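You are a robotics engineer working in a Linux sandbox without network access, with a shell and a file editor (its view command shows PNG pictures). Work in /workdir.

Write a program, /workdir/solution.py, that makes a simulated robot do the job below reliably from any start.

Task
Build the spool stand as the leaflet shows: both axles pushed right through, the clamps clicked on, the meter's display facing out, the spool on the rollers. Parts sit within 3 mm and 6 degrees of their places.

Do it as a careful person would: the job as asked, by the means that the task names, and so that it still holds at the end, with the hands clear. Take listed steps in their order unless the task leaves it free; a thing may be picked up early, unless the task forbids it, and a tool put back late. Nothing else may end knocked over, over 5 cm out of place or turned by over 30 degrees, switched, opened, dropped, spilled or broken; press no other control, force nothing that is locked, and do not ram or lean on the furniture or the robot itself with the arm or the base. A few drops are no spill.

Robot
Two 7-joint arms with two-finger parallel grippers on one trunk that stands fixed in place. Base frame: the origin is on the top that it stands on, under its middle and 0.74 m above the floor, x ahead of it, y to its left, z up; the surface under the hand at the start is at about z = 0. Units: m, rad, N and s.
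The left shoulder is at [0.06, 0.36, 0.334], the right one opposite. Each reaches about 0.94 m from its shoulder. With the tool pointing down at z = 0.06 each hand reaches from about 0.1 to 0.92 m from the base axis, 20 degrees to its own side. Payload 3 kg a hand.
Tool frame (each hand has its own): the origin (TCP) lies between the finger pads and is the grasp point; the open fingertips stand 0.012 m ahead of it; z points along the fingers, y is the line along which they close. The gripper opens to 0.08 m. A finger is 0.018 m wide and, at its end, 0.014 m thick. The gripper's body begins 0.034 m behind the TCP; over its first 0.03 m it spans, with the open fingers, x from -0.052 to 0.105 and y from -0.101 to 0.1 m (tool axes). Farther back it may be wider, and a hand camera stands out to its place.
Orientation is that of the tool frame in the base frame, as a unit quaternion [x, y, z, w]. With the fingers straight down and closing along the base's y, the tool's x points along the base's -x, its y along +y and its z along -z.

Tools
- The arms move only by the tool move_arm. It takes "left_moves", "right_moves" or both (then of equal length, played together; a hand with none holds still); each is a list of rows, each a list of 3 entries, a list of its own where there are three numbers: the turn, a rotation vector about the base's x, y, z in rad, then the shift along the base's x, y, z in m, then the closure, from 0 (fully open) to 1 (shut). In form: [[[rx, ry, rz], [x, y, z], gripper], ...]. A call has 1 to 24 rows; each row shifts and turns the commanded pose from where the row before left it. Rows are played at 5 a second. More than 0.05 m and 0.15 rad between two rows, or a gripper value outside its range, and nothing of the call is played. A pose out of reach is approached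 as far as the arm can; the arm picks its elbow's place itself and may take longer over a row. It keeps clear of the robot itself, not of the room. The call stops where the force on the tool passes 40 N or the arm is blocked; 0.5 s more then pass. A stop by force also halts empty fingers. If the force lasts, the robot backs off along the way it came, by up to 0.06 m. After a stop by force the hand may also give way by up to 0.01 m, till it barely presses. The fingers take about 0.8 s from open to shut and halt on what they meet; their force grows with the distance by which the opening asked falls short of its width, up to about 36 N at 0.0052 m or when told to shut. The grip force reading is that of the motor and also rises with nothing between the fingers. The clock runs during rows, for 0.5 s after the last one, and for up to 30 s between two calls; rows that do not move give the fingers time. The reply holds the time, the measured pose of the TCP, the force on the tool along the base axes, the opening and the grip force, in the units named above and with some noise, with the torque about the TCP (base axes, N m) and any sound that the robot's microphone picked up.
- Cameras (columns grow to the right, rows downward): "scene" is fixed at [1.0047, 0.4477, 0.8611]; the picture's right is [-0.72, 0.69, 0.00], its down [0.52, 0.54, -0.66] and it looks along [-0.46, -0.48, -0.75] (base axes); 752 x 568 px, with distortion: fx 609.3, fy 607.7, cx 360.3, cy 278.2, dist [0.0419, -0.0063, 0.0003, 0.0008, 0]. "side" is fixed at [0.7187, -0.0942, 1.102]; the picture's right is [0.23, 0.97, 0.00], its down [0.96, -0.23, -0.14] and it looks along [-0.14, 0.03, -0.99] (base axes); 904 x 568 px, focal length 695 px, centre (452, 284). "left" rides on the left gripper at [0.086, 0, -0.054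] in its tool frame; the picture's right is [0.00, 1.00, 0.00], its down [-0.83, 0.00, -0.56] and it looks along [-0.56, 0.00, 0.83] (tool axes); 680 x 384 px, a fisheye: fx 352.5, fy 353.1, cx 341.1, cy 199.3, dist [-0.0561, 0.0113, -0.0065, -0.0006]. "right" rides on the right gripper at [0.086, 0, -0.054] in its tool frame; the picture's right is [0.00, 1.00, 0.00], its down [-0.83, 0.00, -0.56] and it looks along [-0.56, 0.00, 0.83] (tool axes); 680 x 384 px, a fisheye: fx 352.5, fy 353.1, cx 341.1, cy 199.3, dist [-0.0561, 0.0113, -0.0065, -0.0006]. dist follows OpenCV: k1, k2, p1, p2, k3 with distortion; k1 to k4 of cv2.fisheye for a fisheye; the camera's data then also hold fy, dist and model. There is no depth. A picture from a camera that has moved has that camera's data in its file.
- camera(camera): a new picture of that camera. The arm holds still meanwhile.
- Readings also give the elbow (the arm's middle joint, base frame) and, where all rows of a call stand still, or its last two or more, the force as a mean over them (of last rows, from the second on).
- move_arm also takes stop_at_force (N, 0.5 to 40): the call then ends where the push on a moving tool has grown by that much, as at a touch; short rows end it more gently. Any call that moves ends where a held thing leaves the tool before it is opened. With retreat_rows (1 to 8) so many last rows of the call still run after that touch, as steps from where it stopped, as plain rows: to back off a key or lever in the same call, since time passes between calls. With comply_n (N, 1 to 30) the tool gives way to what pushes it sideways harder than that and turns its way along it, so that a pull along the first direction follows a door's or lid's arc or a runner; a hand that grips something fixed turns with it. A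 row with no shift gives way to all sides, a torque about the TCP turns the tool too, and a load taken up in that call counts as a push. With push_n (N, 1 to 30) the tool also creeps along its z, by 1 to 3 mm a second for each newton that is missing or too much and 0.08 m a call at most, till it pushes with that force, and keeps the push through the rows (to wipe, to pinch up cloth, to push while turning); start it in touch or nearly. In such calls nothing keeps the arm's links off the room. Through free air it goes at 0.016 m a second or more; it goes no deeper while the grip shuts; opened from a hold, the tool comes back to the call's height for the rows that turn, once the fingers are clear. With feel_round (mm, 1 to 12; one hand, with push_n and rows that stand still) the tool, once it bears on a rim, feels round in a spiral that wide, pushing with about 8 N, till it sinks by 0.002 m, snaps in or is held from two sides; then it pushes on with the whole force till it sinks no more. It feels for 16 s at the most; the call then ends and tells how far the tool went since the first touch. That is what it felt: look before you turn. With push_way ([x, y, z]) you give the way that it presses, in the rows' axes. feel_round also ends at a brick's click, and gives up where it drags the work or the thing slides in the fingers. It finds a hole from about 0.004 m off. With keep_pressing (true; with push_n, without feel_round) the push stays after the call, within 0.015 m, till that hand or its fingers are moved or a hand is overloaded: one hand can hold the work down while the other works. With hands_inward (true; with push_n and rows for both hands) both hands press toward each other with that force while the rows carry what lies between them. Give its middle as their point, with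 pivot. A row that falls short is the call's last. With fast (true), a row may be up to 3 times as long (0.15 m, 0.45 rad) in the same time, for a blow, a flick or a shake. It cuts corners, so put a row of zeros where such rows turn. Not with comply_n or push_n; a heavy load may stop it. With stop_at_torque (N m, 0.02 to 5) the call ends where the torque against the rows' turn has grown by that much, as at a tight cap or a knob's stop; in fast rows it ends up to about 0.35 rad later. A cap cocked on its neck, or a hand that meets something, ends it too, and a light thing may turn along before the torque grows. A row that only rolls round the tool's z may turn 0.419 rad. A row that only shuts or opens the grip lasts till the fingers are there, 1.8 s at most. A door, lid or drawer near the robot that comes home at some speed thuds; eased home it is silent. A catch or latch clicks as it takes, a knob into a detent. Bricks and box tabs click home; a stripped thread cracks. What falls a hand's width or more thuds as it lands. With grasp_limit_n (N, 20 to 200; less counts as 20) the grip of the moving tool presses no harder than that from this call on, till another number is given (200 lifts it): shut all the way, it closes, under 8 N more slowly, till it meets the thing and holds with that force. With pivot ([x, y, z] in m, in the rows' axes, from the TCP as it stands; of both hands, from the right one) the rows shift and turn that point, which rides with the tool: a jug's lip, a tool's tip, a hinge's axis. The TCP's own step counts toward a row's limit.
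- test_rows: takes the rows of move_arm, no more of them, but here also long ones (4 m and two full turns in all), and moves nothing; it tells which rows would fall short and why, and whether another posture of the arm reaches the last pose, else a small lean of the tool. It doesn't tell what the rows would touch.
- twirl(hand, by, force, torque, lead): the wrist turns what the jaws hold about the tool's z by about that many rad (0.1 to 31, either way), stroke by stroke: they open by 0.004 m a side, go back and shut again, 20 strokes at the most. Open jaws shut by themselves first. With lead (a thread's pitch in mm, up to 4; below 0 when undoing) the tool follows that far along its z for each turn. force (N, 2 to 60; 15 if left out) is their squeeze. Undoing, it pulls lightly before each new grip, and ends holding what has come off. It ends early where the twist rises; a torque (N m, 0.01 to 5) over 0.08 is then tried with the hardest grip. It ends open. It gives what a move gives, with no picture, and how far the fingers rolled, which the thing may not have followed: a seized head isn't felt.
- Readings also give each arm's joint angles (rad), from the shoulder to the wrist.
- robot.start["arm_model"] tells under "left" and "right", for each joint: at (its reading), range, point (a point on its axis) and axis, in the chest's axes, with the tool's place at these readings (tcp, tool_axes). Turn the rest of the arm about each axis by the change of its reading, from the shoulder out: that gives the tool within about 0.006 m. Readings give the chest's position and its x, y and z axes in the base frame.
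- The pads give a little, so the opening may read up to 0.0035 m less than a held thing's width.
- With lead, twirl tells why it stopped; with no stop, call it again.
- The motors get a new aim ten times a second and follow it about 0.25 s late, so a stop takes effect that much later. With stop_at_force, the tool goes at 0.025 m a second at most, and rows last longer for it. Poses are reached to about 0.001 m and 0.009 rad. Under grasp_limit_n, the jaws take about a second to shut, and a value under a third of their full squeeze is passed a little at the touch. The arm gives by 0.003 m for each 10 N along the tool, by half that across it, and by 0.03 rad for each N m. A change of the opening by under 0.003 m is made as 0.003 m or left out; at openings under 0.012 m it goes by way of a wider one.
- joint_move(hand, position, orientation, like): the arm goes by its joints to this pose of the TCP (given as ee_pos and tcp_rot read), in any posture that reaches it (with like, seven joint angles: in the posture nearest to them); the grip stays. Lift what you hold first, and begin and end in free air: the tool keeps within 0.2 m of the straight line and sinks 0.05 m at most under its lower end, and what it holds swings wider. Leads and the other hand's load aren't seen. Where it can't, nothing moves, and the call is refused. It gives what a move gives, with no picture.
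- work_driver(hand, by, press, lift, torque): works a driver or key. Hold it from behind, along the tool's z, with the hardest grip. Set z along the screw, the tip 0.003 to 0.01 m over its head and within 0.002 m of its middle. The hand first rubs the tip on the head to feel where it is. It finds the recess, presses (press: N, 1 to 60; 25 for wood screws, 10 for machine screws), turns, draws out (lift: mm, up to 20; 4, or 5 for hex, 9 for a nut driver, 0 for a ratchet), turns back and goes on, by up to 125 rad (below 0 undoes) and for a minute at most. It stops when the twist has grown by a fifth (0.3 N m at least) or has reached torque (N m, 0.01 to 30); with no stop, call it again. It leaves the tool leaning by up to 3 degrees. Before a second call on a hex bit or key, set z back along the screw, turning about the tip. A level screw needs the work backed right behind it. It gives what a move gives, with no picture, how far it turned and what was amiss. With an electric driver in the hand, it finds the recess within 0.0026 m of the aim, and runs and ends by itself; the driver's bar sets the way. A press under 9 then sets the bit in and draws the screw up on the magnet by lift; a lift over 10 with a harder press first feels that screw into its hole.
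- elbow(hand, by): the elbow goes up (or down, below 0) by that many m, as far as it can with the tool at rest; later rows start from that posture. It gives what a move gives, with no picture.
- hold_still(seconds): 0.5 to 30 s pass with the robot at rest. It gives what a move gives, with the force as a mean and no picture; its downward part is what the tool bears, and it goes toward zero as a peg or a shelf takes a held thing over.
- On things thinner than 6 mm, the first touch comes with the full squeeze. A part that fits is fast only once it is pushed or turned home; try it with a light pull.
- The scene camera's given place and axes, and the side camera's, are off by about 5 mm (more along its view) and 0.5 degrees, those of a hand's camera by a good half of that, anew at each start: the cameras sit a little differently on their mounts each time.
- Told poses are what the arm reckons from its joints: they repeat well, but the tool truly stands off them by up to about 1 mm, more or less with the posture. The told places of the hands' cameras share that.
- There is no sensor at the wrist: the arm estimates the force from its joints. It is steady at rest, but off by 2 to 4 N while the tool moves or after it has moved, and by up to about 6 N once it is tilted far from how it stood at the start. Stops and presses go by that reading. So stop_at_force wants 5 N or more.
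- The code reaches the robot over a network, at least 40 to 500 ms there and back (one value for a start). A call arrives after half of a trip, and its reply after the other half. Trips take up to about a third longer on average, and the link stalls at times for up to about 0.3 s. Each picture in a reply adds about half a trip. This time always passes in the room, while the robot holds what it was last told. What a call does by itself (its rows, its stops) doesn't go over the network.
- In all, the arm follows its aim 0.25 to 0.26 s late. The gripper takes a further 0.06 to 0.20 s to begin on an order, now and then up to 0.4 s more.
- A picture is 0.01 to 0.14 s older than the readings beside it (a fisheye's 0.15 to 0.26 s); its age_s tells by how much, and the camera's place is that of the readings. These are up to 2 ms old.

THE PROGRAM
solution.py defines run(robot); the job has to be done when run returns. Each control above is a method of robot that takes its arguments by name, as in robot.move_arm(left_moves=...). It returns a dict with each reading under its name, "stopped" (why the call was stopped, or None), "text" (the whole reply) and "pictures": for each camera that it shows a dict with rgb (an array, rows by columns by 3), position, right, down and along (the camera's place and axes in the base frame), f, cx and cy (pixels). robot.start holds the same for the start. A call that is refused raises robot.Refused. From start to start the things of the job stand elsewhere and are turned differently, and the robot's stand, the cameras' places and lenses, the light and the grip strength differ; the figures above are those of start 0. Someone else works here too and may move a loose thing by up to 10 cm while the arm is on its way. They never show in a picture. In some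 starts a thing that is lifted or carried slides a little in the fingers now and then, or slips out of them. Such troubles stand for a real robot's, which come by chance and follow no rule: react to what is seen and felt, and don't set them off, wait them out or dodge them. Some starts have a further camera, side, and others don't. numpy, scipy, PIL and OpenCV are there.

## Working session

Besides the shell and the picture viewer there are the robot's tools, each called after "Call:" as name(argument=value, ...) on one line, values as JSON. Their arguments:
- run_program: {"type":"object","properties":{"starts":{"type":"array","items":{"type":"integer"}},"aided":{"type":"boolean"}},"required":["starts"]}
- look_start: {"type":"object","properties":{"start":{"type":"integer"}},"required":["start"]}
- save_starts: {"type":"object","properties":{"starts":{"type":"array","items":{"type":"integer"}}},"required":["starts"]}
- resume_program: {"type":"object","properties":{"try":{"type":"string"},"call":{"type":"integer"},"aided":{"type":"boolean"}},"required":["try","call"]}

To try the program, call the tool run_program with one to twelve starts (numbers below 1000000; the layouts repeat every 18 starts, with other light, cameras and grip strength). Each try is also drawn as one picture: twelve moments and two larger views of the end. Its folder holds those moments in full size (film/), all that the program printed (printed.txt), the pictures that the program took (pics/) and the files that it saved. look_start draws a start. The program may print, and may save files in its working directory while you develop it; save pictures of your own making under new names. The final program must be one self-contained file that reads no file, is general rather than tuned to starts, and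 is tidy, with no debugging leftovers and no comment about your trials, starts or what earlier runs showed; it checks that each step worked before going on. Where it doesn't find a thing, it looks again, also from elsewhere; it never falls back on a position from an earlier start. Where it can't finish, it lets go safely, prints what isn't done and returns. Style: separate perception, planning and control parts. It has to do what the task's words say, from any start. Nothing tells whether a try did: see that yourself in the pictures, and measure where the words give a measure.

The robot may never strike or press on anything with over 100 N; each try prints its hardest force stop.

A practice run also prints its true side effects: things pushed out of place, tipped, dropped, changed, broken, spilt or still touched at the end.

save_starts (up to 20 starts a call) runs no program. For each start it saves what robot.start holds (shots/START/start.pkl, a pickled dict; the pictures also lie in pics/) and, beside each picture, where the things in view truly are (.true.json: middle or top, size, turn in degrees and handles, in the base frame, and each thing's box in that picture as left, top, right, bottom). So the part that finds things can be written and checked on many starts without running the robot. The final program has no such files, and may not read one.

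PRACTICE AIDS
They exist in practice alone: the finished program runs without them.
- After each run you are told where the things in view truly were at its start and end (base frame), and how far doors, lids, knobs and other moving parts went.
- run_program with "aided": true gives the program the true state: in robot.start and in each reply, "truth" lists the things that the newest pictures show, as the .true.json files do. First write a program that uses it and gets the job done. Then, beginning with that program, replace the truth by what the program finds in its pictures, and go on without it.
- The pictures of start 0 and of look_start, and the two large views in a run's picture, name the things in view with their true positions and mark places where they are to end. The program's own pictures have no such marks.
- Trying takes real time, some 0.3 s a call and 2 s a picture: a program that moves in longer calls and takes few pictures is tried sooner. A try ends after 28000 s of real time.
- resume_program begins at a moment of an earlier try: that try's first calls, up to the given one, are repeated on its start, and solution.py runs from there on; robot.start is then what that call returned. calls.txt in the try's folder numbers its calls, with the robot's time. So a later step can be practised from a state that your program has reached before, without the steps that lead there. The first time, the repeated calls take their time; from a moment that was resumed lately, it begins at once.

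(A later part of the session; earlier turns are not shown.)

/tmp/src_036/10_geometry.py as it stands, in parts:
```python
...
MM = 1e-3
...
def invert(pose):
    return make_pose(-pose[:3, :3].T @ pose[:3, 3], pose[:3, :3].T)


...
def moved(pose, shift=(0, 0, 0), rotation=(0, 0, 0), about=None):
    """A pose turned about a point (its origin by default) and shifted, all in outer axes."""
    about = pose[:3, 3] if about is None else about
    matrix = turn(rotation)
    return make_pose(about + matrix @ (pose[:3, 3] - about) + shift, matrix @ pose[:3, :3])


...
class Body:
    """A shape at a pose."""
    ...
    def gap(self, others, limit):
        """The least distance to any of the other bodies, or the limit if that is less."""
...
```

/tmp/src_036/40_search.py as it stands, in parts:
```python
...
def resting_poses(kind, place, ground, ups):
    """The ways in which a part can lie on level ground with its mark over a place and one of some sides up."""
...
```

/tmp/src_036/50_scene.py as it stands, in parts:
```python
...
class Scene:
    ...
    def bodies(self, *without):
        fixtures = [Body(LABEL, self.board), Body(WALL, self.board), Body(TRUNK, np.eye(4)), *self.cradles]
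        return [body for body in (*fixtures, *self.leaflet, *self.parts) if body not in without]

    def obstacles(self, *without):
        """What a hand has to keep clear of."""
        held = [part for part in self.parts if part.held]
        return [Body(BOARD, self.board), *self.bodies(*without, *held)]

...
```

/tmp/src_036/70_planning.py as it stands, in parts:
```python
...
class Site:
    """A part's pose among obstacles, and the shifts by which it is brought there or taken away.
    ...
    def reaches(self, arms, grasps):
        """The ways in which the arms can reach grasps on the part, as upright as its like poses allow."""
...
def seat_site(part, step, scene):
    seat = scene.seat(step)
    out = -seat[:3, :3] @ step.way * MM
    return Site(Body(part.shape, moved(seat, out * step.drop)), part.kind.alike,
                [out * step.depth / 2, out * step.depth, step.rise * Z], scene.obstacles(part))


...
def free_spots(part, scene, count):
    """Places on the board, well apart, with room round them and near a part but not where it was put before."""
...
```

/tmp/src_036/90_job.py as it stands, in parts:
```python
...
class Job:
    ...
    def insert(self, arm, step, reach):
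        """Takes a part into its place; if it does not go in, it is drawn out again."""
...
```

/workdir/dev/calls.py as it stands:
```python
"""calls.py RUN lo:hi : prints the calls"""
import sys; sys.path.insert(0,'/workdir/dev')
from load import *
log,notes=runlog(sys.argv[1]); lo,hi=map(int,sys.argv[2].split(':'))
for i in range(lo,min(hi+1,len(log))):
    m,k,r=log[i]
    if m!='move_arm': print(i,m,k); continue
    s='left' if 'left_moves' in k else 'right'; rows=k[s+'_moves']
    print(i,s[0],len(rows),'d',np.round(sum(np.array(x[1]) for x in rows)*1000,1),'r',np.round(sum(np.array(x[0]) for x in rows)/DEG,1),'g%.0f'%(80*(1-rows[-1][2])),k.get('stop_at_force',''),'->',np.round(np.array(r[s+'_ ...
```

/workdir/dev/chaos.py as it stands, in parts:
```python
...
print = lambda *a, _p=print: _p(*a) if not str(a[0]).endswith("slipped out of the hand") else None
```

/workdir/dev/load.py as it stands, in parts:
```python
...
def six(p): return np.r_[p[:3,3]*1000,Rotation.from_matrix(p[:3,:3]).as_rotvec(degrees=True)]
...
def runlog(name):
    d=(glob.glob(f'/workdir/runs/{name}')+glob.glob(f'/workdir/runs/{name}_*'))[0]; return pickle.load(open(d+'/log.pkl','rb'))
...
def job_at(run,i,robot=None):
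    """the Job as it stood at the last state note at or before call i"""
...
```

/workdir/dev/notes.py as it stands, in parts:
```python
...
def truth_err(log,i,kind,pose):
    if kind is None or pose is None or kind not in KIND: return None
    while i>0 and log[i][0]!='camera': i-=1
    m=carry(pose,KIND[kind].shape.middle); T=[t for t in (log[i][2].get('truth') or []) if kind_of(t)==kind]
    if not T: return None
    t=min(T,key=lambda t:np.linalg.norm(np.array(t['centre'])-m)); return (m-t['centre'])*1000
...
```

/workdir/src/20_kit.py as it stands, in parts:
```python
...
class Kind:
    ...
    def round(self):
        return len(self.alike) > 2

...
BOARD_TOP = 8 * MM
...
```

View /tmp/s.png

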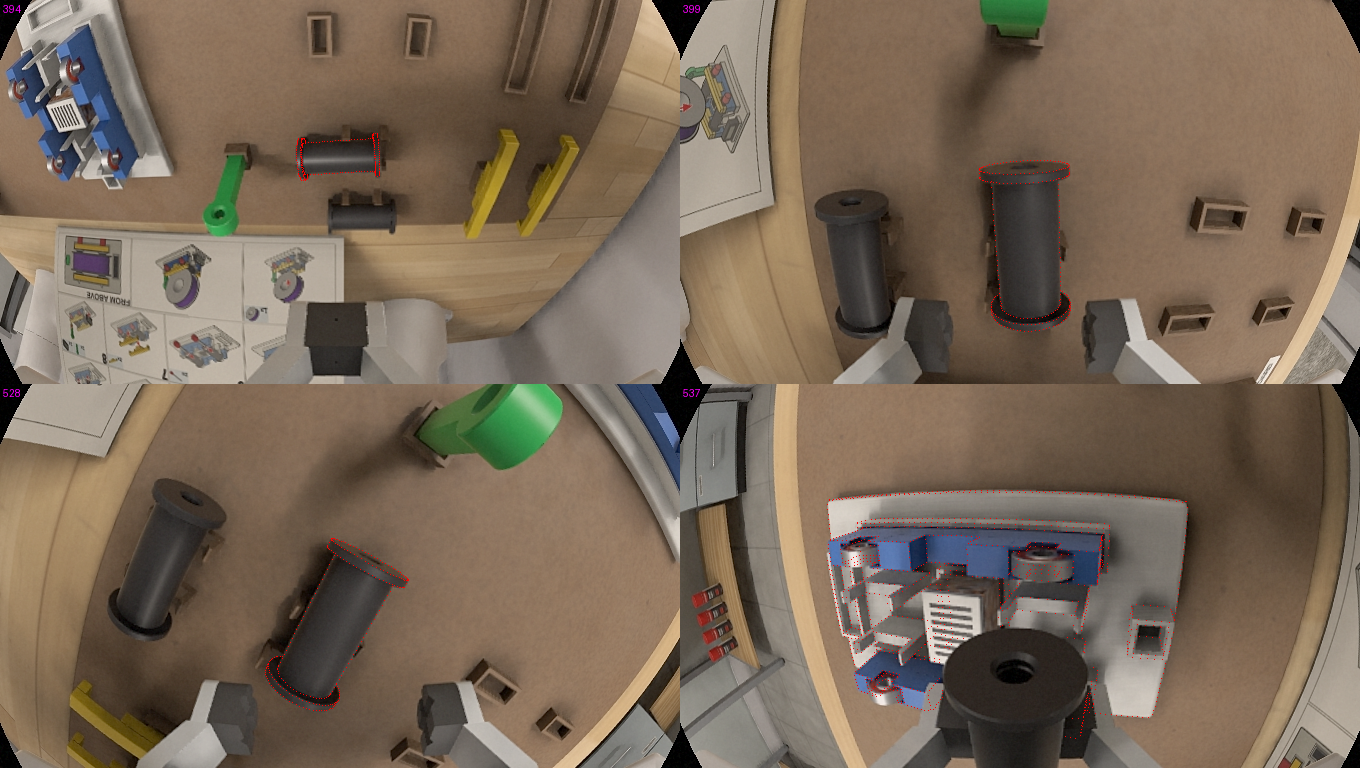

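```bash
cd /workdir && export OMP_NUM_THREADS=1 && cat src/10_geometry.py | sed -n 1,260p | grep -v '^$' | sed -n 95,215p; cat > /tmp/a.py <<'E'
import sys; sys.path.insert(0,'/workdir/dev')
from load import *
job,step=job_at('037_start87',537); s=job.scene; arm=job.arms[1]; part=arm.load
print(six(arm.grasp.pose), arm.grasp.grip.spot, arm.grasp.grip.axis.round(2), six(invert(arm.grasp.pose)))
rs=seat_site(part,step,s).reaches([arm],[arm.grasp]); print(len(rs),[r.tightness for r in rs])
for c,spot in free_spots(part,s,2):
    for pose in list(resting_poses(part.kind, spot, BOARD_TOP, part.kind.rests))[:3]:
        site=Site(Body(part.shape, moved(pose, MM * Z)), part.kind.alike, [0.02 * Z], s.obstacles(part))
        rs=site.reaches([arm],[arm.grasp]); print(spot,len(rs),[r.tightness for r in rs],site.body.gap(s.bodies(part),8*MM))
E
python /tmp/a.py
```

```text
        spans = [np.linspace(-1, 1, int(2 * h / self.step) + 2) for h in half]
        if axis < 0:
            unit = [np.roll([(t, a, b) for t in spans[k] for a in SIGNS for b in SIGNS], k, axis=1) for k in range(3)]
            return centre + half * np.vstack(unit)
        ring = [(along, np.cos(t), np.sin(t)) for along in spans[axis] for t in np.arange(24) * np.pi / 12]
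        return centre + half * np.roll(ring, axis, axis=1)
    def _along(self, half):
        count = max(1, int((2 * half - 1.5 * MM) / self.step))
        return ((np.arange(count) + 0.5) / count * 2 - 1) * max(0, 1 - 0.75 * MM / half)
    @cached_property
    def creases(self):
        """Points and tangents of the edges of the union."""
        rows = []
        for axis, centre, half in zip(self.axes, self.centres, self.halves):
            if axis >= 0:
                count = int(9 * half[axis - 1] / self.step)
                for end, t in itertools.product(SIGNS, np.arange(count) * 2 * np.pi / count):
                    rows.append((centre + half * np.roll((end, np.cos(t), np.sin(t)), axis),
                                 np.roll((0, -np.sin(t), np.cos(t)), axis), np.roll(X, axis)))
                continue
            for k in np.flatnonzero(half > 1.4 * MM):
                for t, a, b in itertools.product(self._along(half[k]), SIGNS, SIGNS):
                    rows.append((centre + half * np.roll((t, a, b), k), np.roll(X, k), np.roll(Y, k)))
        points, tangents, sides = np.array(rows).transpose(1, 0, 2)
        filled = sum(self.distance(points + 0.05 * MM * (a * sides + b * np.cross(tangents, sides))) < 0
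                     for a in SIGNS for b in SIGNS)
        return points[filled % 2 == 1], tangents[filled % 2 == 1]
    def edges(self, eye):
        """Points and tangents of the creases and of the cylinders' limbs that are in sight of a point."""
        points, tangents = ([part] for part in self.creases)
        for j, axis, _ in self.cylinders:
            _, u, v = np.roll(eye - self.centres[j], -axis)
            spread = np.arccos(min(1.0, self.halves[j, axis - 1] / np.hypot(u, v)))
            limbs = [(along, np.cos(t), np.sin(t)) for along in self._along(self.halves[j, axis])
                     for t in np.arctan2(v, u) + spread * np.array(SIGNS)]
            points.append(self.centres[j] + self.halves[j] * np.roll(limbs, axis, axis=1))
            tangents.append(np.tile(np.roll(X, axis), (len(limbs), 1)))
        points, tangents = np.vstack(points), np.vstack(tangents)
        seen = self.entries(eye, points, -0.15 * MM).min(0) >= 1
        return points[seen], tangents[seen]
    def distance(self, points):
        """Signed distance of points from the surface."""
        offsets = points.T[:, None] - self.centres.T[..., None]
        excess = np.abs(offsets) - self.halves.T[..., None]
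        for j, _, (u, v) in self.cylinders:
            excess[u, j], excess[v, j] = np.hypot(offsets[u, j], offsets[v, j]) - self.halves[j, u], -1
        solid = (np.sqrt((np.maximum(excess, 0) ** 2).sum(0)) + np.minimum(excess.max(0), 0)).min(0)
        return np.maximum(solid, self.bore - np.hypot(points[:, 0], points[:, 2]))
    def entries(self, eye, points, margin):
        """At what share of the way from the eye to each point each solid, grown by a margin, is entered."""
        halves = np.maximum(self.halves + margin, 1e-5).T[..., None]
        origin = (eye - self.centres).T[..., None] / halves
        ray = np.ascontiguousarray((points - eye).T + 1e-12)[:, None] / halves
        middle, half = -origin / ray, np.abs(1 / ray)
        enter, leave = (middle - half).max(0), (middle + half).min(0)
        for j, _, across in self.cylinders:
            start, way = origin[across, j, 0], ray[across, j]
            a, b = (way ** 2).sum(0), start @ way
            root = np.sqrt(np.maximum(b * b - a * (start @ start - 1), 0))
            enter[j], leave[j] = np.maximum(enter[j], (-b - root) / a), np.minimum(leave[j], (-b + root) / a)
        return np.where((enter < leave) & (leave > 0), enter, np.inf)
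@dataclass(eq=False)
class Body:
    """A shape at a pose."""
    shape: Shape
    pose: np.ndarray
    @property
    def middle(self):
        return carry(self.pose, self.shape.middle)
    @property
    def corners(self):
        return carry(self.pose, np.vstack(self.shape.corners))
    @property
    def wire(self):
        return carry(self.pose, np.vstack(self.shape.wires))
    def entries(self, eye, points, margin=0.0):
        inverse = invert(self.pose)
        return self.shape.entries(carry(inverse, eye), carry(inverse, points), margin)
    def hides(self, eye, points):
        """Which of some points the body hides from an eye."""
        towards, rays = self.middle - eye, points - eye
        shares = np.clip(rays @ towards / (rays ** 2).sum(1), 0, 1)
        hidden = np.linalg.norm(shares[:, None] * rays - towards, axis=1) < self.shape.radius
        if hidden.any():
            hidden[hidden] = self.entries(eye, points[hidden], 0.5 * MM).min(0) < 1
        return hidden
    def overlaps(self, other):
        """Whether the middle of one of the body's solids lies inside another body."""
        return other.gap_to_points(carry(self.pose, self.shape.centres), MM) < 0
    def gap_to_points(self, points, limit):
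        """The least distance to any of the points, or the limit if that is less."""
        points = carry(invert(self.pose), points)
        near = points[((points > self.shape.low - limit) & (points < self.shape.high + limit)).all(1)]
        return min(limit, self.shape.distance(near).min()) if len(near) else limit
    def gap(self, others, limit):
        """The least distance to any of the other bodies, or the limit if that is less."""
        wire = self.wire
        for other in others:
            if np.linalg.norm(other.middle - self.middle) < other.shape.radius + self.shape.radius + limit:
                limit = other.gap_to_points(wire, limit)
                limit = self.gap_to_points(other.wire, limit)
        return limit
def clearance(bodies, obstacles, limit):
    """How far some bodies keep from the bench's top and from the obstacles, up to a limit."""
    for body in bodies:
        limit = body.gap(obstacles, min(limit, body.corners[:, 2].min()))
    return limit
[   0.69    0.82   -6.24 -123.73 -123.23   -7.79] (0, 0, 0) [1. 0. 0.] [ -0.03  -0.7   -6.3  123.73 123.23   7.79]
6 [inf, inf, inf, inf, inf, inf]
[0.44 0.1  0.01] 6 [inf, inf, inf, inf, inf, inf] 0.008
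[0.44 0.1  0.01] 6 [inf, inf, inf, inf, inf, inf] 0.008
[0.44 0.1  0.01] 6 [inf, inf, inf, inf, inf, inf] 0.008
[0.4  0.14 0.01] 6 [inf, inf, inf, inf, inf, inf] 0.008
[0.4  0.14 0.01] 6 [inf, inf, inf, inf, inf, inf] 0.008
[0.4  0.14 0.01] 6 [inf, inf, inf, inf, inf, inf] 0.008
```

```bash
cd /workdir && export OMP_NUM_THREADS=1 && python dev/calls.py 037_start90 107:114 | grep -v test_rows | cut -c1-190;  python dev/calls.py 037_start90 145:152 | grep -v test_rows| cut -c1-190; echo ---106; python dev/story.py 037_start106 12 | cut -c1-170 | uniq -f1 | head -12; echo ---83;  python dev/story.py 037_start83 9 | cut -c1-170 | uniq -f1 | head -30; echo ---80;  python dev/story.py 037_start80 9 | cut -c1-170 | uniq -f1 | head -50
```

```text
107 l 3 d [  4.1  -1.3 -14.3] r [-0.  -0.  -0.4] g46  -> [429.4 144.3  62.3] F [2.4, -0.6, -0.4] w45.5  
108 l 2 d [ 0.3 -0.6  0.2] r [0. 0. 0.] g46  -> [429.8 143.4  62.3] F [2.0, -0.9, 0.1] w45.5  
109 l 9 d [  5.6  -5.5 -29.4] r [0. 0. 0.] g46 8 -> [435.7 138.1  33. ] F [0.3, 1.1, -1.0] w45.5  
110 l 2 d [0 0 0] r [0. 0. 0.] g0  -> [435.7 138.1  33. ] F [0.4, 1.2, -1.0] w27.5  
111 l 3 d [ 0.  0. 20.] r [0. 0. 0.] g0  -> [435.5 138.2  52.8] F [0.8, 1.0, -2.9] w27.5  
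113 l 18 d [ 63.1   3.5 106.3] r [-55.8  39.3 -16.3] g0  -> [454.6 139.2  92.6] F [1.9, -1.3, -0.8] w0.0 stopped in row 6 (left hand): the held t 
145 r 2 d [-0.6 -0.1 -0. ] r [ 0.  -0.   0.3] g46  -> [465.2 115.4  62.1] F [0.1, 0.1, 1.1] w46.4  
146 r 9 d [  0.   -0.  -30.2] r [0. 0. 0.] g46 8 -> [465.4 115.8  32.1] F [1.0, -1.0, 1.7] w46.4  
147 r 2 d [0 0 0] r [0. 0. 0.] g0  -> [465.4 115.8  32.2] F [0.7, -1.1, 2.2] w27.3  
148 r 3 d [ 0.  0. 20.] r [0. 0. 0.] g0  -> [465.4 114.6  52.2] F [0.6, -0.5, 2.0] w27.3  
150 r 24 d [  17.1 -158.3   98.4] r [  -1.8   62.2 -120.3] g0  -> [481.8 -43.6 149.6] F [-0.7, -0.4, 0.4] w27.3  
151 r 19 d [  12.6 -117.    59. ] r [ 32.2  42.4 -74.5] g0  -> [ 488.4 -113.4  189.3] F [-1.7, 1.4, 3.3] w0.0 stopped in row 11 (right hand): the held HEARD  thud
stopped in row 11 (right
---106
   575 confirm clamp 0.98 1.00 T[ 636 -361   22] y135 t0 e[ 0.5 -1.7 -0.1]
   578 confirm clamp 1.00 1.00 T[ 636 -361   22] y135 t0 e[ 1.1 -0.6 -0. ]
   582 grip r Y12 spot(0, 0, 22) pose[   0.    0.   26.   -0. -180.   -0.]
   584 drop 0
   584 trouble the clamp slipped out of the hand
   587 seated clamp 0.77  T[480 -60  22] y134 t0 e[-19.   28.   33.1]
   592 seated clamp 0.52  T[480 -60  22] y134 t0 e[-22.5  27.3  32. ]
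   617 found clamp 0.41  T[480 -60  22] y134 t0 e[ 1.8 -1.6 -4.1]
   622 confirm clamp 1.00 1.00 T[480 -60  22] y134 t0 e[ 2.  -1.5 -0. ]
   622 trouble there is no way to take hold of the clamp
   625 confirm clamp 1.00 1.00 T[480 -60  22] y134 t0 e[ 1.6 -1.6 -0. ]
   625 trouble there is no way to take hold of the clamp
---83
   462 confirm axle 0.82 0.80 T[535 122  21] y0 t90 e[-5.4 -1.5 -0.1]
   466 confirm axle 0.71 0.90 T[535 122  21] y0 t90 e[-1.8 -2.2 -0.4]
   470 grip r X7 spot(0, 10, 0) pose[  -0.   10.    3. -119.  119.   16.]
   472 drop 0
   472 trouble the axle slipped out of the hand
   497 found axle 0.19  T[512 102  15] y33 t87 e[-2.3  0.8 -5.4]
   502 confirm axle 0.77 0.79 T[512 102  15] y33 t87 e[-1.5 -1.2 -0.2]
   508 confirm axle 0.70 1.00 T[512 102  15] y33 t87 e[-1.2 -3.  -0.5]
   513 trouble the right hand missed the axle
   516 confirm axle 0.64 0.94 T[512 102  15] y33 t87 e[-3.8 -2.6 -0.3]
   520 confirm axle 0.65 1.02 T[512 102  15] y33 t87 e[-1.2 -3.5 -0.5]
   525 trouble the right hand missed the axle
   528 confirm axle 0.68 0.94 T[512 102  15] y33 t87 e[-3.6 -2.7 -0.3]
   532 confirm axle 0.67 1.01 T[512 102  15] y33 t87 e[-1.1 -3.7 -0.5]
   536 trouble the right hand missed the axle
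   540 confirm axle 0.66 0.91 T[512 102  15] y33 t87 e[-3.2 -2.5 -0.3]
   543 confirm axle 0.69 1.04 T[512 102  15] y33 t87 e[-1.2 -2.9 -0.5]
   547 trouble the right hand missed the axle
   550 confirm axle 0.68 1.00 T[512 102  15] y33 t87 e[-3.6 -2.2 -0.4]
   554 confirm axle 0.65 0.99 T[512 102  15] y33 t87 e[-0.9 -3.3 -0.5]
   558 trouble the right hand missed the axle
   561 confirm axle 0.69 0.98 T[512 102  15] y33 t87 e[-3.7 -2.8 -0.3]
   565 confirm axle 0.63 1.00 T[512 102  15] y33 t87 e[-0.9 -4.2 -0.5]
   569 trouble the right hand missed the axle
   573 confirm axle 0.66 0.92 T[512 102  15] y33 t87 e[-3.2 -3.1 -0.2]
   576 confirm axle 0.73 0.98 T[512 102  15] y33 t87 e[-1.2 -2.5 -0.5]
   581 trouble the right hand missed the axle
   584 confirm axle 0.65 0.95 T[512 102  15] y33 t87 e[-3.6 -2.5 -0.3]
   588 confirm axle 0.65 1.02 T[512 102  15] y33 t87 e[-1.  -3.6 -0.5]
   592 trouble the right hand missed the axle
---80
   322 confirm axle 0.87 0.76 T[535 221  21] y0 t90 e[-2.4 -0.3 -0.1]
   328 confirm axle 0.91 1.02 T[535 221  21] y0 t90 e[-1.5  1.9 -0.2]
   333 grip l X18 spot(0, 53.5, 0) pose[  -0.   53.    5. -119.  119.   16.]
   335 drop 0
   335 trouble the axle slipped out of the hand
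   363 found axle 0.42  T[479 277  15] y-63 t87 e[-0.7 -1.3 -0.2]
   370 confirm axle 0.86 0.77 T[595 221  21] y0 t90 e[-1.2  0.3 -0.1]
   373 confirm axle 0.84 1.05 T[595 221  21] y0 t90 e[-1.8  1.3 -0.3]
   378 grip l X18 spot(0, 53.5, 0) pose[  -0.   53.    2. -127.  127.    0.]
   388 confirm axle 0.88 0.83 T[513  96  15] y-56 t87 e[-0.4 -0.4 -0.2]
   391 confirm axle 0.83 1.05 T[513  96  15] y-56 t87 e[-0.2  0.6 -0.3]
   396 grip l X18 spot(0, 53.5, 0) pose[   0.   56.    5.  119. -119.   16.]
   405 confirm axle 0.92 0.83 T[512 125  15] y-68 t87 e[-0.4 -0.5 -0.2]
   408 confirm axle 0.73 1.02 T[512 125  15] y-68 t87 e[ 0.1  0.6 -0.3]
   412 grip l X18 spot(0, 53.5, 0) pose[   0.   55.    5.  119. -119.   16.]
   422 confirm axle 0.72 0.78 T[ 476 -106   15] y-104 t87 e[ 0.5  0.5 -0.2]
   427 confirm axle 0.70 1.02 T[ 476 -106   15] y-104 t87 e[ 0.1  0.2 -0.3]
   431 grip r X18 spot(0, 53.5, 0) pose[   0.   55.    5.  119. -119.   16.]
   440 confirm axle 0.79 0.80 T[ 518 -106   15] y-104 t87 e[-1.6 -1.  -0.2]
   447 confirm axle 0.83 1.05 T[ 518 -106   15] y-104 t87 e[ 0.3 -0.5 -0.4]
   452 grip l X18 spot(0, 53.5, 0) pose[  -0.   53.    5.  127. -127.    0.]
   463 confirm axle 0.65 0.24 T[ 513 -134   15] y-93 t87 e[ 1.2  5.2 -0.2]
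   466 confirm axle 0.75 0.99 T[ 513 -134   15] y-93 t87 e[ 0.7 -0.2 -0.4]
   471 grip l X18 spot(0, 53.5, 0) pose[   0.   54.    5. -127.  127.    0.]
   481 confirm axle 0.80 0.93 T[479 277  15] y-63 t87 e[-0.8 -0.7 -0.2]
   484 confirm axle 0.89 1.18 T[479 277  15] y-63 t87 e[-3.6 -1.3 -0.1]
   488 grip l X18 spot(0, 53.5, 0) pose[ -0.  56.   5. 110. 110. -30.]
   500 confirm axle 0.69 0.44 T[481  91  15] y-45 t87 e[ 2.4 -6.8 -0.2]
   503 confirm axle 0.80 1.07 T[481  91  15] y-45 t87 e[-0.2 -0.1 -0.3]
   508 grip r X18 spot(0, 53.5, 0) pose[   0.   54.    5.  119. -119.   16.]
   517 confirm axle 0.75 0.94 T[519  88  15] y-44 t87 e[-0.3 -1.8 -0.3]
   520 confirm axle 0.94 1.06 T[519  88  15] y-44 t87 e[-0.7  0.5 -0.4]
   524 grip r X18 spot(0, 53.5, 0) pose[   0.   54.    5.  127. -127.    0.]
```

```bash
cd /workdir && export OMP_NUM_THREADS=1 && python dev/calls.py 037_start83 509:513 | grep -v test_rows | cut -c1-190;  python dev/calls.py 037_start83 521:525 | grep -v test_rows| cut -c1-190; python dev/story.py 037_start83 9 | cut -c1-170 | uniq -f1 | tail -22;  python dev/notes.py 037_start83 -p 502,508 >/dev/null
```

```text
509 r 3 d [ -0.7   2.8 -14.6] r [-0.  -0.  -0.4] g24  -> [503.  135.5  51. ] F [-1.0, 2.6, 3.3] w24.0  
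510 r 2 d [-1.5  0.8  0.4] r [0. 0. 0.] g24  -> [501.1 136.9  51.1] F [0.3, 2.7, 1.2] w24.0  
511 r 9 d [ -2.4   9.2 -29. ] r [0. 0. 0.] g24 8 -> [500.  143.   34.6] F [-1.8, -0.4, 2.8] w24.0 stopped in row 7 (right hand): the force 
512 r 2 d [0 0 0] r [0. 0. 0.] g24  -> [500.  143.   34.6] F [-1.4, -0.2, 2.4] w24.0  
513 r 6 d [  3.3 -13.6  42.8] r [0. 0. 0.] g24  -> [502.9 128.3  77.3] F [-1.9, 1.6, 0.2] w24.0  
521 r 3 d [  0.9   3.5 -14.5] r [-0.  -0.   0.8] g24  -> [501.4 135.2  51. ] F [-1.0, -0.4, 3.4] w24.0  
522 r 2 d [-0.3  0.7  0.2] r [0. 0. 0.] g24  -> [500.9 136.   50.9] F [-0.6, -0.3, 2.4] w24.0  
523 r 9 d [ -2.4   9.2 -28.9] r [0. 0. 0.] g24 8 -> [500.3 142.1  34.3] F [0.1, 1.4, 1.1] w24.0 stopped in row 7 (right hand): the force 
524 r 2 d [0 0 0] r [0. 0. 0.] g24  -> [499.4 141.6  34.5] F [0.7, 1.7, 0.2] w24.0  
525 r 6 d [  3.6 -13.6  42.8] r [0. 0. 0.] g24  -> [503.2 128.2  77. ] F [-1.7, 4.5, -0.7] w24.0  
   558 trouble the right hand missed the axle
   561 confirm axle 0.69 0.98 T[512 102  15] y33 t87 e[-3.7 -2.8 -0.3]
   565 confirm axle 0.63 1.00 T[512 102  15] y33 t87 e[-0.9 -4.2 -0.5]
   569 trouble the right hand missed the axle
   573 confirm axle 0.66 0.92 T[512 102  15] y33 t87 e[-3.2 -3.1 -0.2]
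   576 confirm axle 0.73 0.98 T[512 102  15] y33 t87 e[-1.2 -2.5 -0.5]
   581 trouble the right hand missed the axle
   584 confirm axle 0.65 0.95 T[512 102  15] y33 t87 e[-3.6 -2.5 -0.3]
   588 confirm axle 0.65 1.02 T[512 102  15] y33 t87 e[-1.  -3.6 -0.5]
   592 trouble the right hand missed the axle
   595 confirm axle 0.64 0.88 T[512 102  15] y33 t87 e[-2.9 -3.8 -0.2]
   598 confirm axle 0.72 0.95 T[512 102  15] y33 t87 e[-0.4 -2.  -0.6]
   602 grip r X18 spot(0, 53.5, 0) pose[  -0.   51.    5. -119.  119.   16.]
   605 held axle 0.00  T[439 -98  89] y-17 t89 e[18.4 -6.5  2.2]
   609 push 38.9 [-2.9  4.6  1.3]
   614 trouble the axle slipped out of the hand
   620 seated axle 0.77  T[595 121  21] y0 t90 e[-133.7 -225.6   29.9]
   626 seated axle 0.26  T[ 466 -167  234] y-40 t106 e[  -6.4   58.5 -184.8]
   728 found axle 0.21  T[ 502 -291   15] y5 t87 e[-2.1  1.3  4.1]
   731 confirm axle 0.81 0.92 T[ 502 -291   15] y5 t87 e[-2.8  0.4 -0.2]
   734 confirm axle 0.79 1.04 T[ 502 -291   15] y5 t87 e[-2.3  0.5 -0.5]
   739 grip r X18 spot(0, 53.5, 0) pose[   0.   54.    5.  127. -127.    0.]
```

View /tmp/s.png

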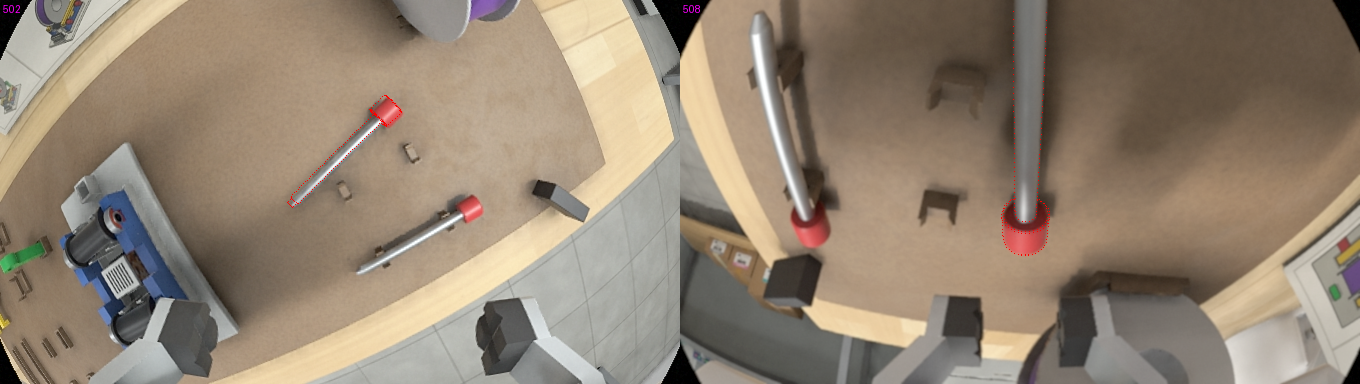

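```bash
cd /workdir && export OMP_NUM_THREADS=1 && grep -n "def resting_poses" -A14 src/40_search.py; cat dev/t_plan.py | cut -c1-200; python dev/notes.py 037_start83 603:606 load | cut -c1-200; cat dev/sub.py
```

```text
194:def resting_poses(kind, place, ground, ups):
195-    """The ways in which a part can lie on level ground with its mark over a place and one of some sides up."""
196-    slenderness = 2 * kind.shape.radius / (kind.shape.high - kind.shape.low).min()
197-    yaws = turns(Z, 12 + 2 * int(1.5 * slenderness))
198-    for rotation in distinct(kind, (yaw @ turn(swing(unit(up), Z)) for up in ups for yaw in yaws), 0.1):
199-        body = Body(kind.shape, make_pose(place - rotation @ kind.mark.middle, rotation))
200-        yield moved(body.pose, (ground - body.corners[:, 2].min()) * Z)
201-
202-
203-def tumbled_poses(kind, place):
204-    """Poses in which a part has its mark at a place, turned in all ways."""
205-    rotations = distinct(kind, Rotation.random(2000, 0).as_matrix(), 0.22 if kind.round else 0.36)
206-    return [make_pose(place - rotation @ kind.mark.middle, rotation) for rotation in rotations]
207-
208-
"""t_plan.py [kinds] : planning-level simulation of recoveries from every way of lying"""
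import sys; sys.path.insert(0,'/workdir/dev')
from load import *
from desc import desc
RUN='026_start27'
log,notes=runlog(RUN)
ends={}
for n in notes:
    if n[1]=='state': ends[n[4]]=n[0]
FIRST={'cartridge':0,'cheek':2,'bearing':5,'roller':8,'axle':10,'clamp':12,'guide':13,'meter':14,'spool':15}
def short(r): g=r.grasp.grip; return '%s%s%d%s/%d'%(r.arm.side[0],'XYZ'[np.abs(g.axis).argmax()],g.width,tuple(g.spot),tilt(r.tool)/DEG)
def sim(name,up,yaw,xy):
    k=FIRST[name]; job,_=job_at(RUN,ends[k-1] if k else [n[0] for n in notes if n[1]=='state'][0]); step=STEPS[k]; s=job.scene; kind=KIND[name]
    for a in job.arms: a.load=None
    part=min(s.loose(kind),key=lambda p:distance(p.pose,s.seat(step))); part.held=False
    R=turn(yaw*Z)@turn(swing(unit(up),Z)); b=Body(kind.shape,make_pose(np.r_[xy,0]-R@kind.shape.middle,R))
    part.pose=moved(b.pose,(s.ground(b.middle)-b.corners[:,2].min())*Z)
    if part.gap(s.bodies(part),0.01)<1*MM: return None
    out=[]
    for _ in range(5):
        reach=job.plan_pick(part,step)
        if not reach: return False,out+['NO PICK']
        arm=reach.arm; arm.load,arm.grasp,part.held=part,reach.grasp,True; out.append(short(reach))
        if plan_seat(arm,step,s): return True,out
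        seats=seat_reaches(job.arms,part,step,s)
        r=len(part.rests)<3 and plan_rest(arm,part,arm.grasp,s,seats)
        if not r:
            p=plan_handover([Reach(arm,arm.grasp,arm.pose,0.0,None)],seats,part.shape,s)
            if p: return True,out+['hand',short(p[1])]
            r=plan_rest(arm,part,arm.grasp,s); out.append('any')
            if not r: return False,out+['NO REST']
        out.append('rest'); part.pose=r.tool@invert(arm.grasp.pose); part.pose=moved(part.pose,(BOARD_TOP-part.corners[:,2].min())*Z); part.rests+=(part.middle,); part.held=False; arm.load=None
    return False,out
if __name__=='__main__':
    rng=np.random.default_rng(1); N=int(sys.argv[1])
    for name in sys.argv[2:] or FIRST:
        kind=KIND[name]
        for up in kind.rests:
            res=[]; t=time.time()
            while len(res)<N:
                xy=np.array([rng.uniform(.33,.63),rng.uniform(-.42,.35)]); yaw=rng.uniform(0,6.28)
                r=sim(name,up,yaw,xy)
                if r is not None: res.append((r,xy,yaw))
            print(name,up,'ok %d/%d'%(sum(r[0][0] for r in res),N),'picks',[sum(x[0] in'lr' and x!='rest' for x in r[0][1]) for r in res],'hand',sum('hand' in r[0][1] for r in res),'%.0fs'%((time.time
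            for r,xy,yaw in res:
                if not r[0]: print('    ',xy,'%.0f'%(yaw/DEG),' '.join(r[1])[:150])
605 load axle  0.30 0.85 err [18.4 -6.5  2.2]
605 load axle  0.30 0.84 err [18.6 -6.7  3.2]
605 load axle  0.29 0.84 err [18.5 -7.1  2.7]
605 load axle  0.34 0.85 err [19.3 -4.7  7.7]
605 load axle  0.36 0.85 err [19.3 -5.   7.9]
import glob
def sub(f,a,b,n=1):
    f=glob.glob(f'/workdir/src/{f}*')[0]; s=open(f).read(); assert s.count(a)>=1,(f,a); assert n==0 or s.count(a)==n,(f,a,s.count(a)); open(f,'w').write(s.replace(a,b))
def between(f,a,b,new):
    """replaces from the start of a up to (not including) b; b=None: to the end"""
    f=glob.glob(f'/workdir/src/{f}*')[0]; s=open(f).read(); i=s.index(a); j=len(s) if b is None else s.index(b,i+1); open(f,'w').write(s[:i]+new+s[j:])
```

```bash
cd /workdir && export OMP_NUM_THREADS=1 && cat > /tmp/a.py <<'E'
import sys; sys.path.insert(0,'/workdir/dev')
from load import *
from notes import truth_err
import os,collections
res=collections.defaultdict(list)
for d in sorted(glob.glob('runs/03[4678]_*')):
    n=os.path.basename(d)
    if not os.path.exists(d+'/log.pkl'): continue
    log,notes=runlog(n); by={}; lastpush=-9
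    for i,what,kind,pose,x,y in notes:
        if what=='push': lastpush=i
        if what=='load' and i>lastpush+1: by.setdefault((i,kind),[[],None])[0].append(x)
        if what=='held' and (i,kind) in by: by[i,kind][1]=truth_err(log,i,kind,pose)
    for (i,kind),(f,e) in by.items(): res[kind].append((round(max(f),2),n[:3]+n[9:],i,None if e is None else int(np.linalg.norm(e))))
for k,v in res.items(): print(k,len(v),sorted(v)[:5])
E
python /tmp/a.py
```

```text
cartridge 33 [(np.float64(0.53), '03790', 256, 3), (np.float64(0.61), '03790', 259, 4), (np.float64(0.73), '03476', 44, 0), (np.float64(0.74), '03475', 42, 0), (np.float64(0.74), '03793', 44, 1)]
cheek 50 [(np.float64(0.54), '03488', 83, 0), (np.float64(0.56), '03475', 85, 0), (np.float64(0.57), '03476', 65, 1), (np.float64(0.57), '03476', 88, 1), (np.float64(0.57), '03477', 108, 1)]
bearing 100 [(np.float64(0.69), '03488', 239, 4), (np.float64(0.7), '03783', 309, 3), (np.float64(0.75), '03789', 169, 0), (np.float64(0.76), '03474', 207, 0), (np.float64(0.77), '03488', 152, 4)]
roller 54 [(np.float64(0.7), '03793', 295, 2), (np.float64(0.7), '03793', 323, 1), (np.float64(0.7), '03793', 355, 1), (np.float64(0.71), '03688', 313, 1), (np.float64(0.74), '03783', 383, 4)]
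axle 43 [(np.float64(0.36), '03783', 605, 19), (np.float64(0.72), '03483', 347, 3), (np.float64(0.73), '03791', 401, 1), (np.float64(0.75), '03796', 307, 1), (np.float64(0.76), '03476', 259, 2)]
clamp 43 [(np.float64(0.87), '03793', 660, 2), (np.float64(0.88), '03688', 480, 1), (np.float64(0.93), '03791', 449, 1), (np.float64(0.93), '03793', 543, 2), (np.float64(0.95), '03482', 346, 0)]
guide 19 [(np.float64(0.92), '03475', 361, 1), (np.float64(0.94), '03476', 367, 2), (np.float64(0.94), '03782', 671, 0), (np.float64(0.96), '03474', 383, 2), (np.float64(0.96), '03789', 603, 1)]
meter 37 [(np.float64(0.66), '03482', 451, 1), (np.float64(0.72), '03782', 725, 1), (np.float64(0.73), '03475', 388, 1), (np.float64(0.78), '03688', 636, 0), (np.float64(0.79), '03474', 405, 1)]
spool 20 [(np.float64(0.73), '037101', 677, 1), (np.float64(0.83), '03488', 695, 0), (np.float64(0.84), '037101', 694, 0), (np.float64(0.85), '03688', 719, 1), (np.float64(0.85), '03796', 678, 1)]
```

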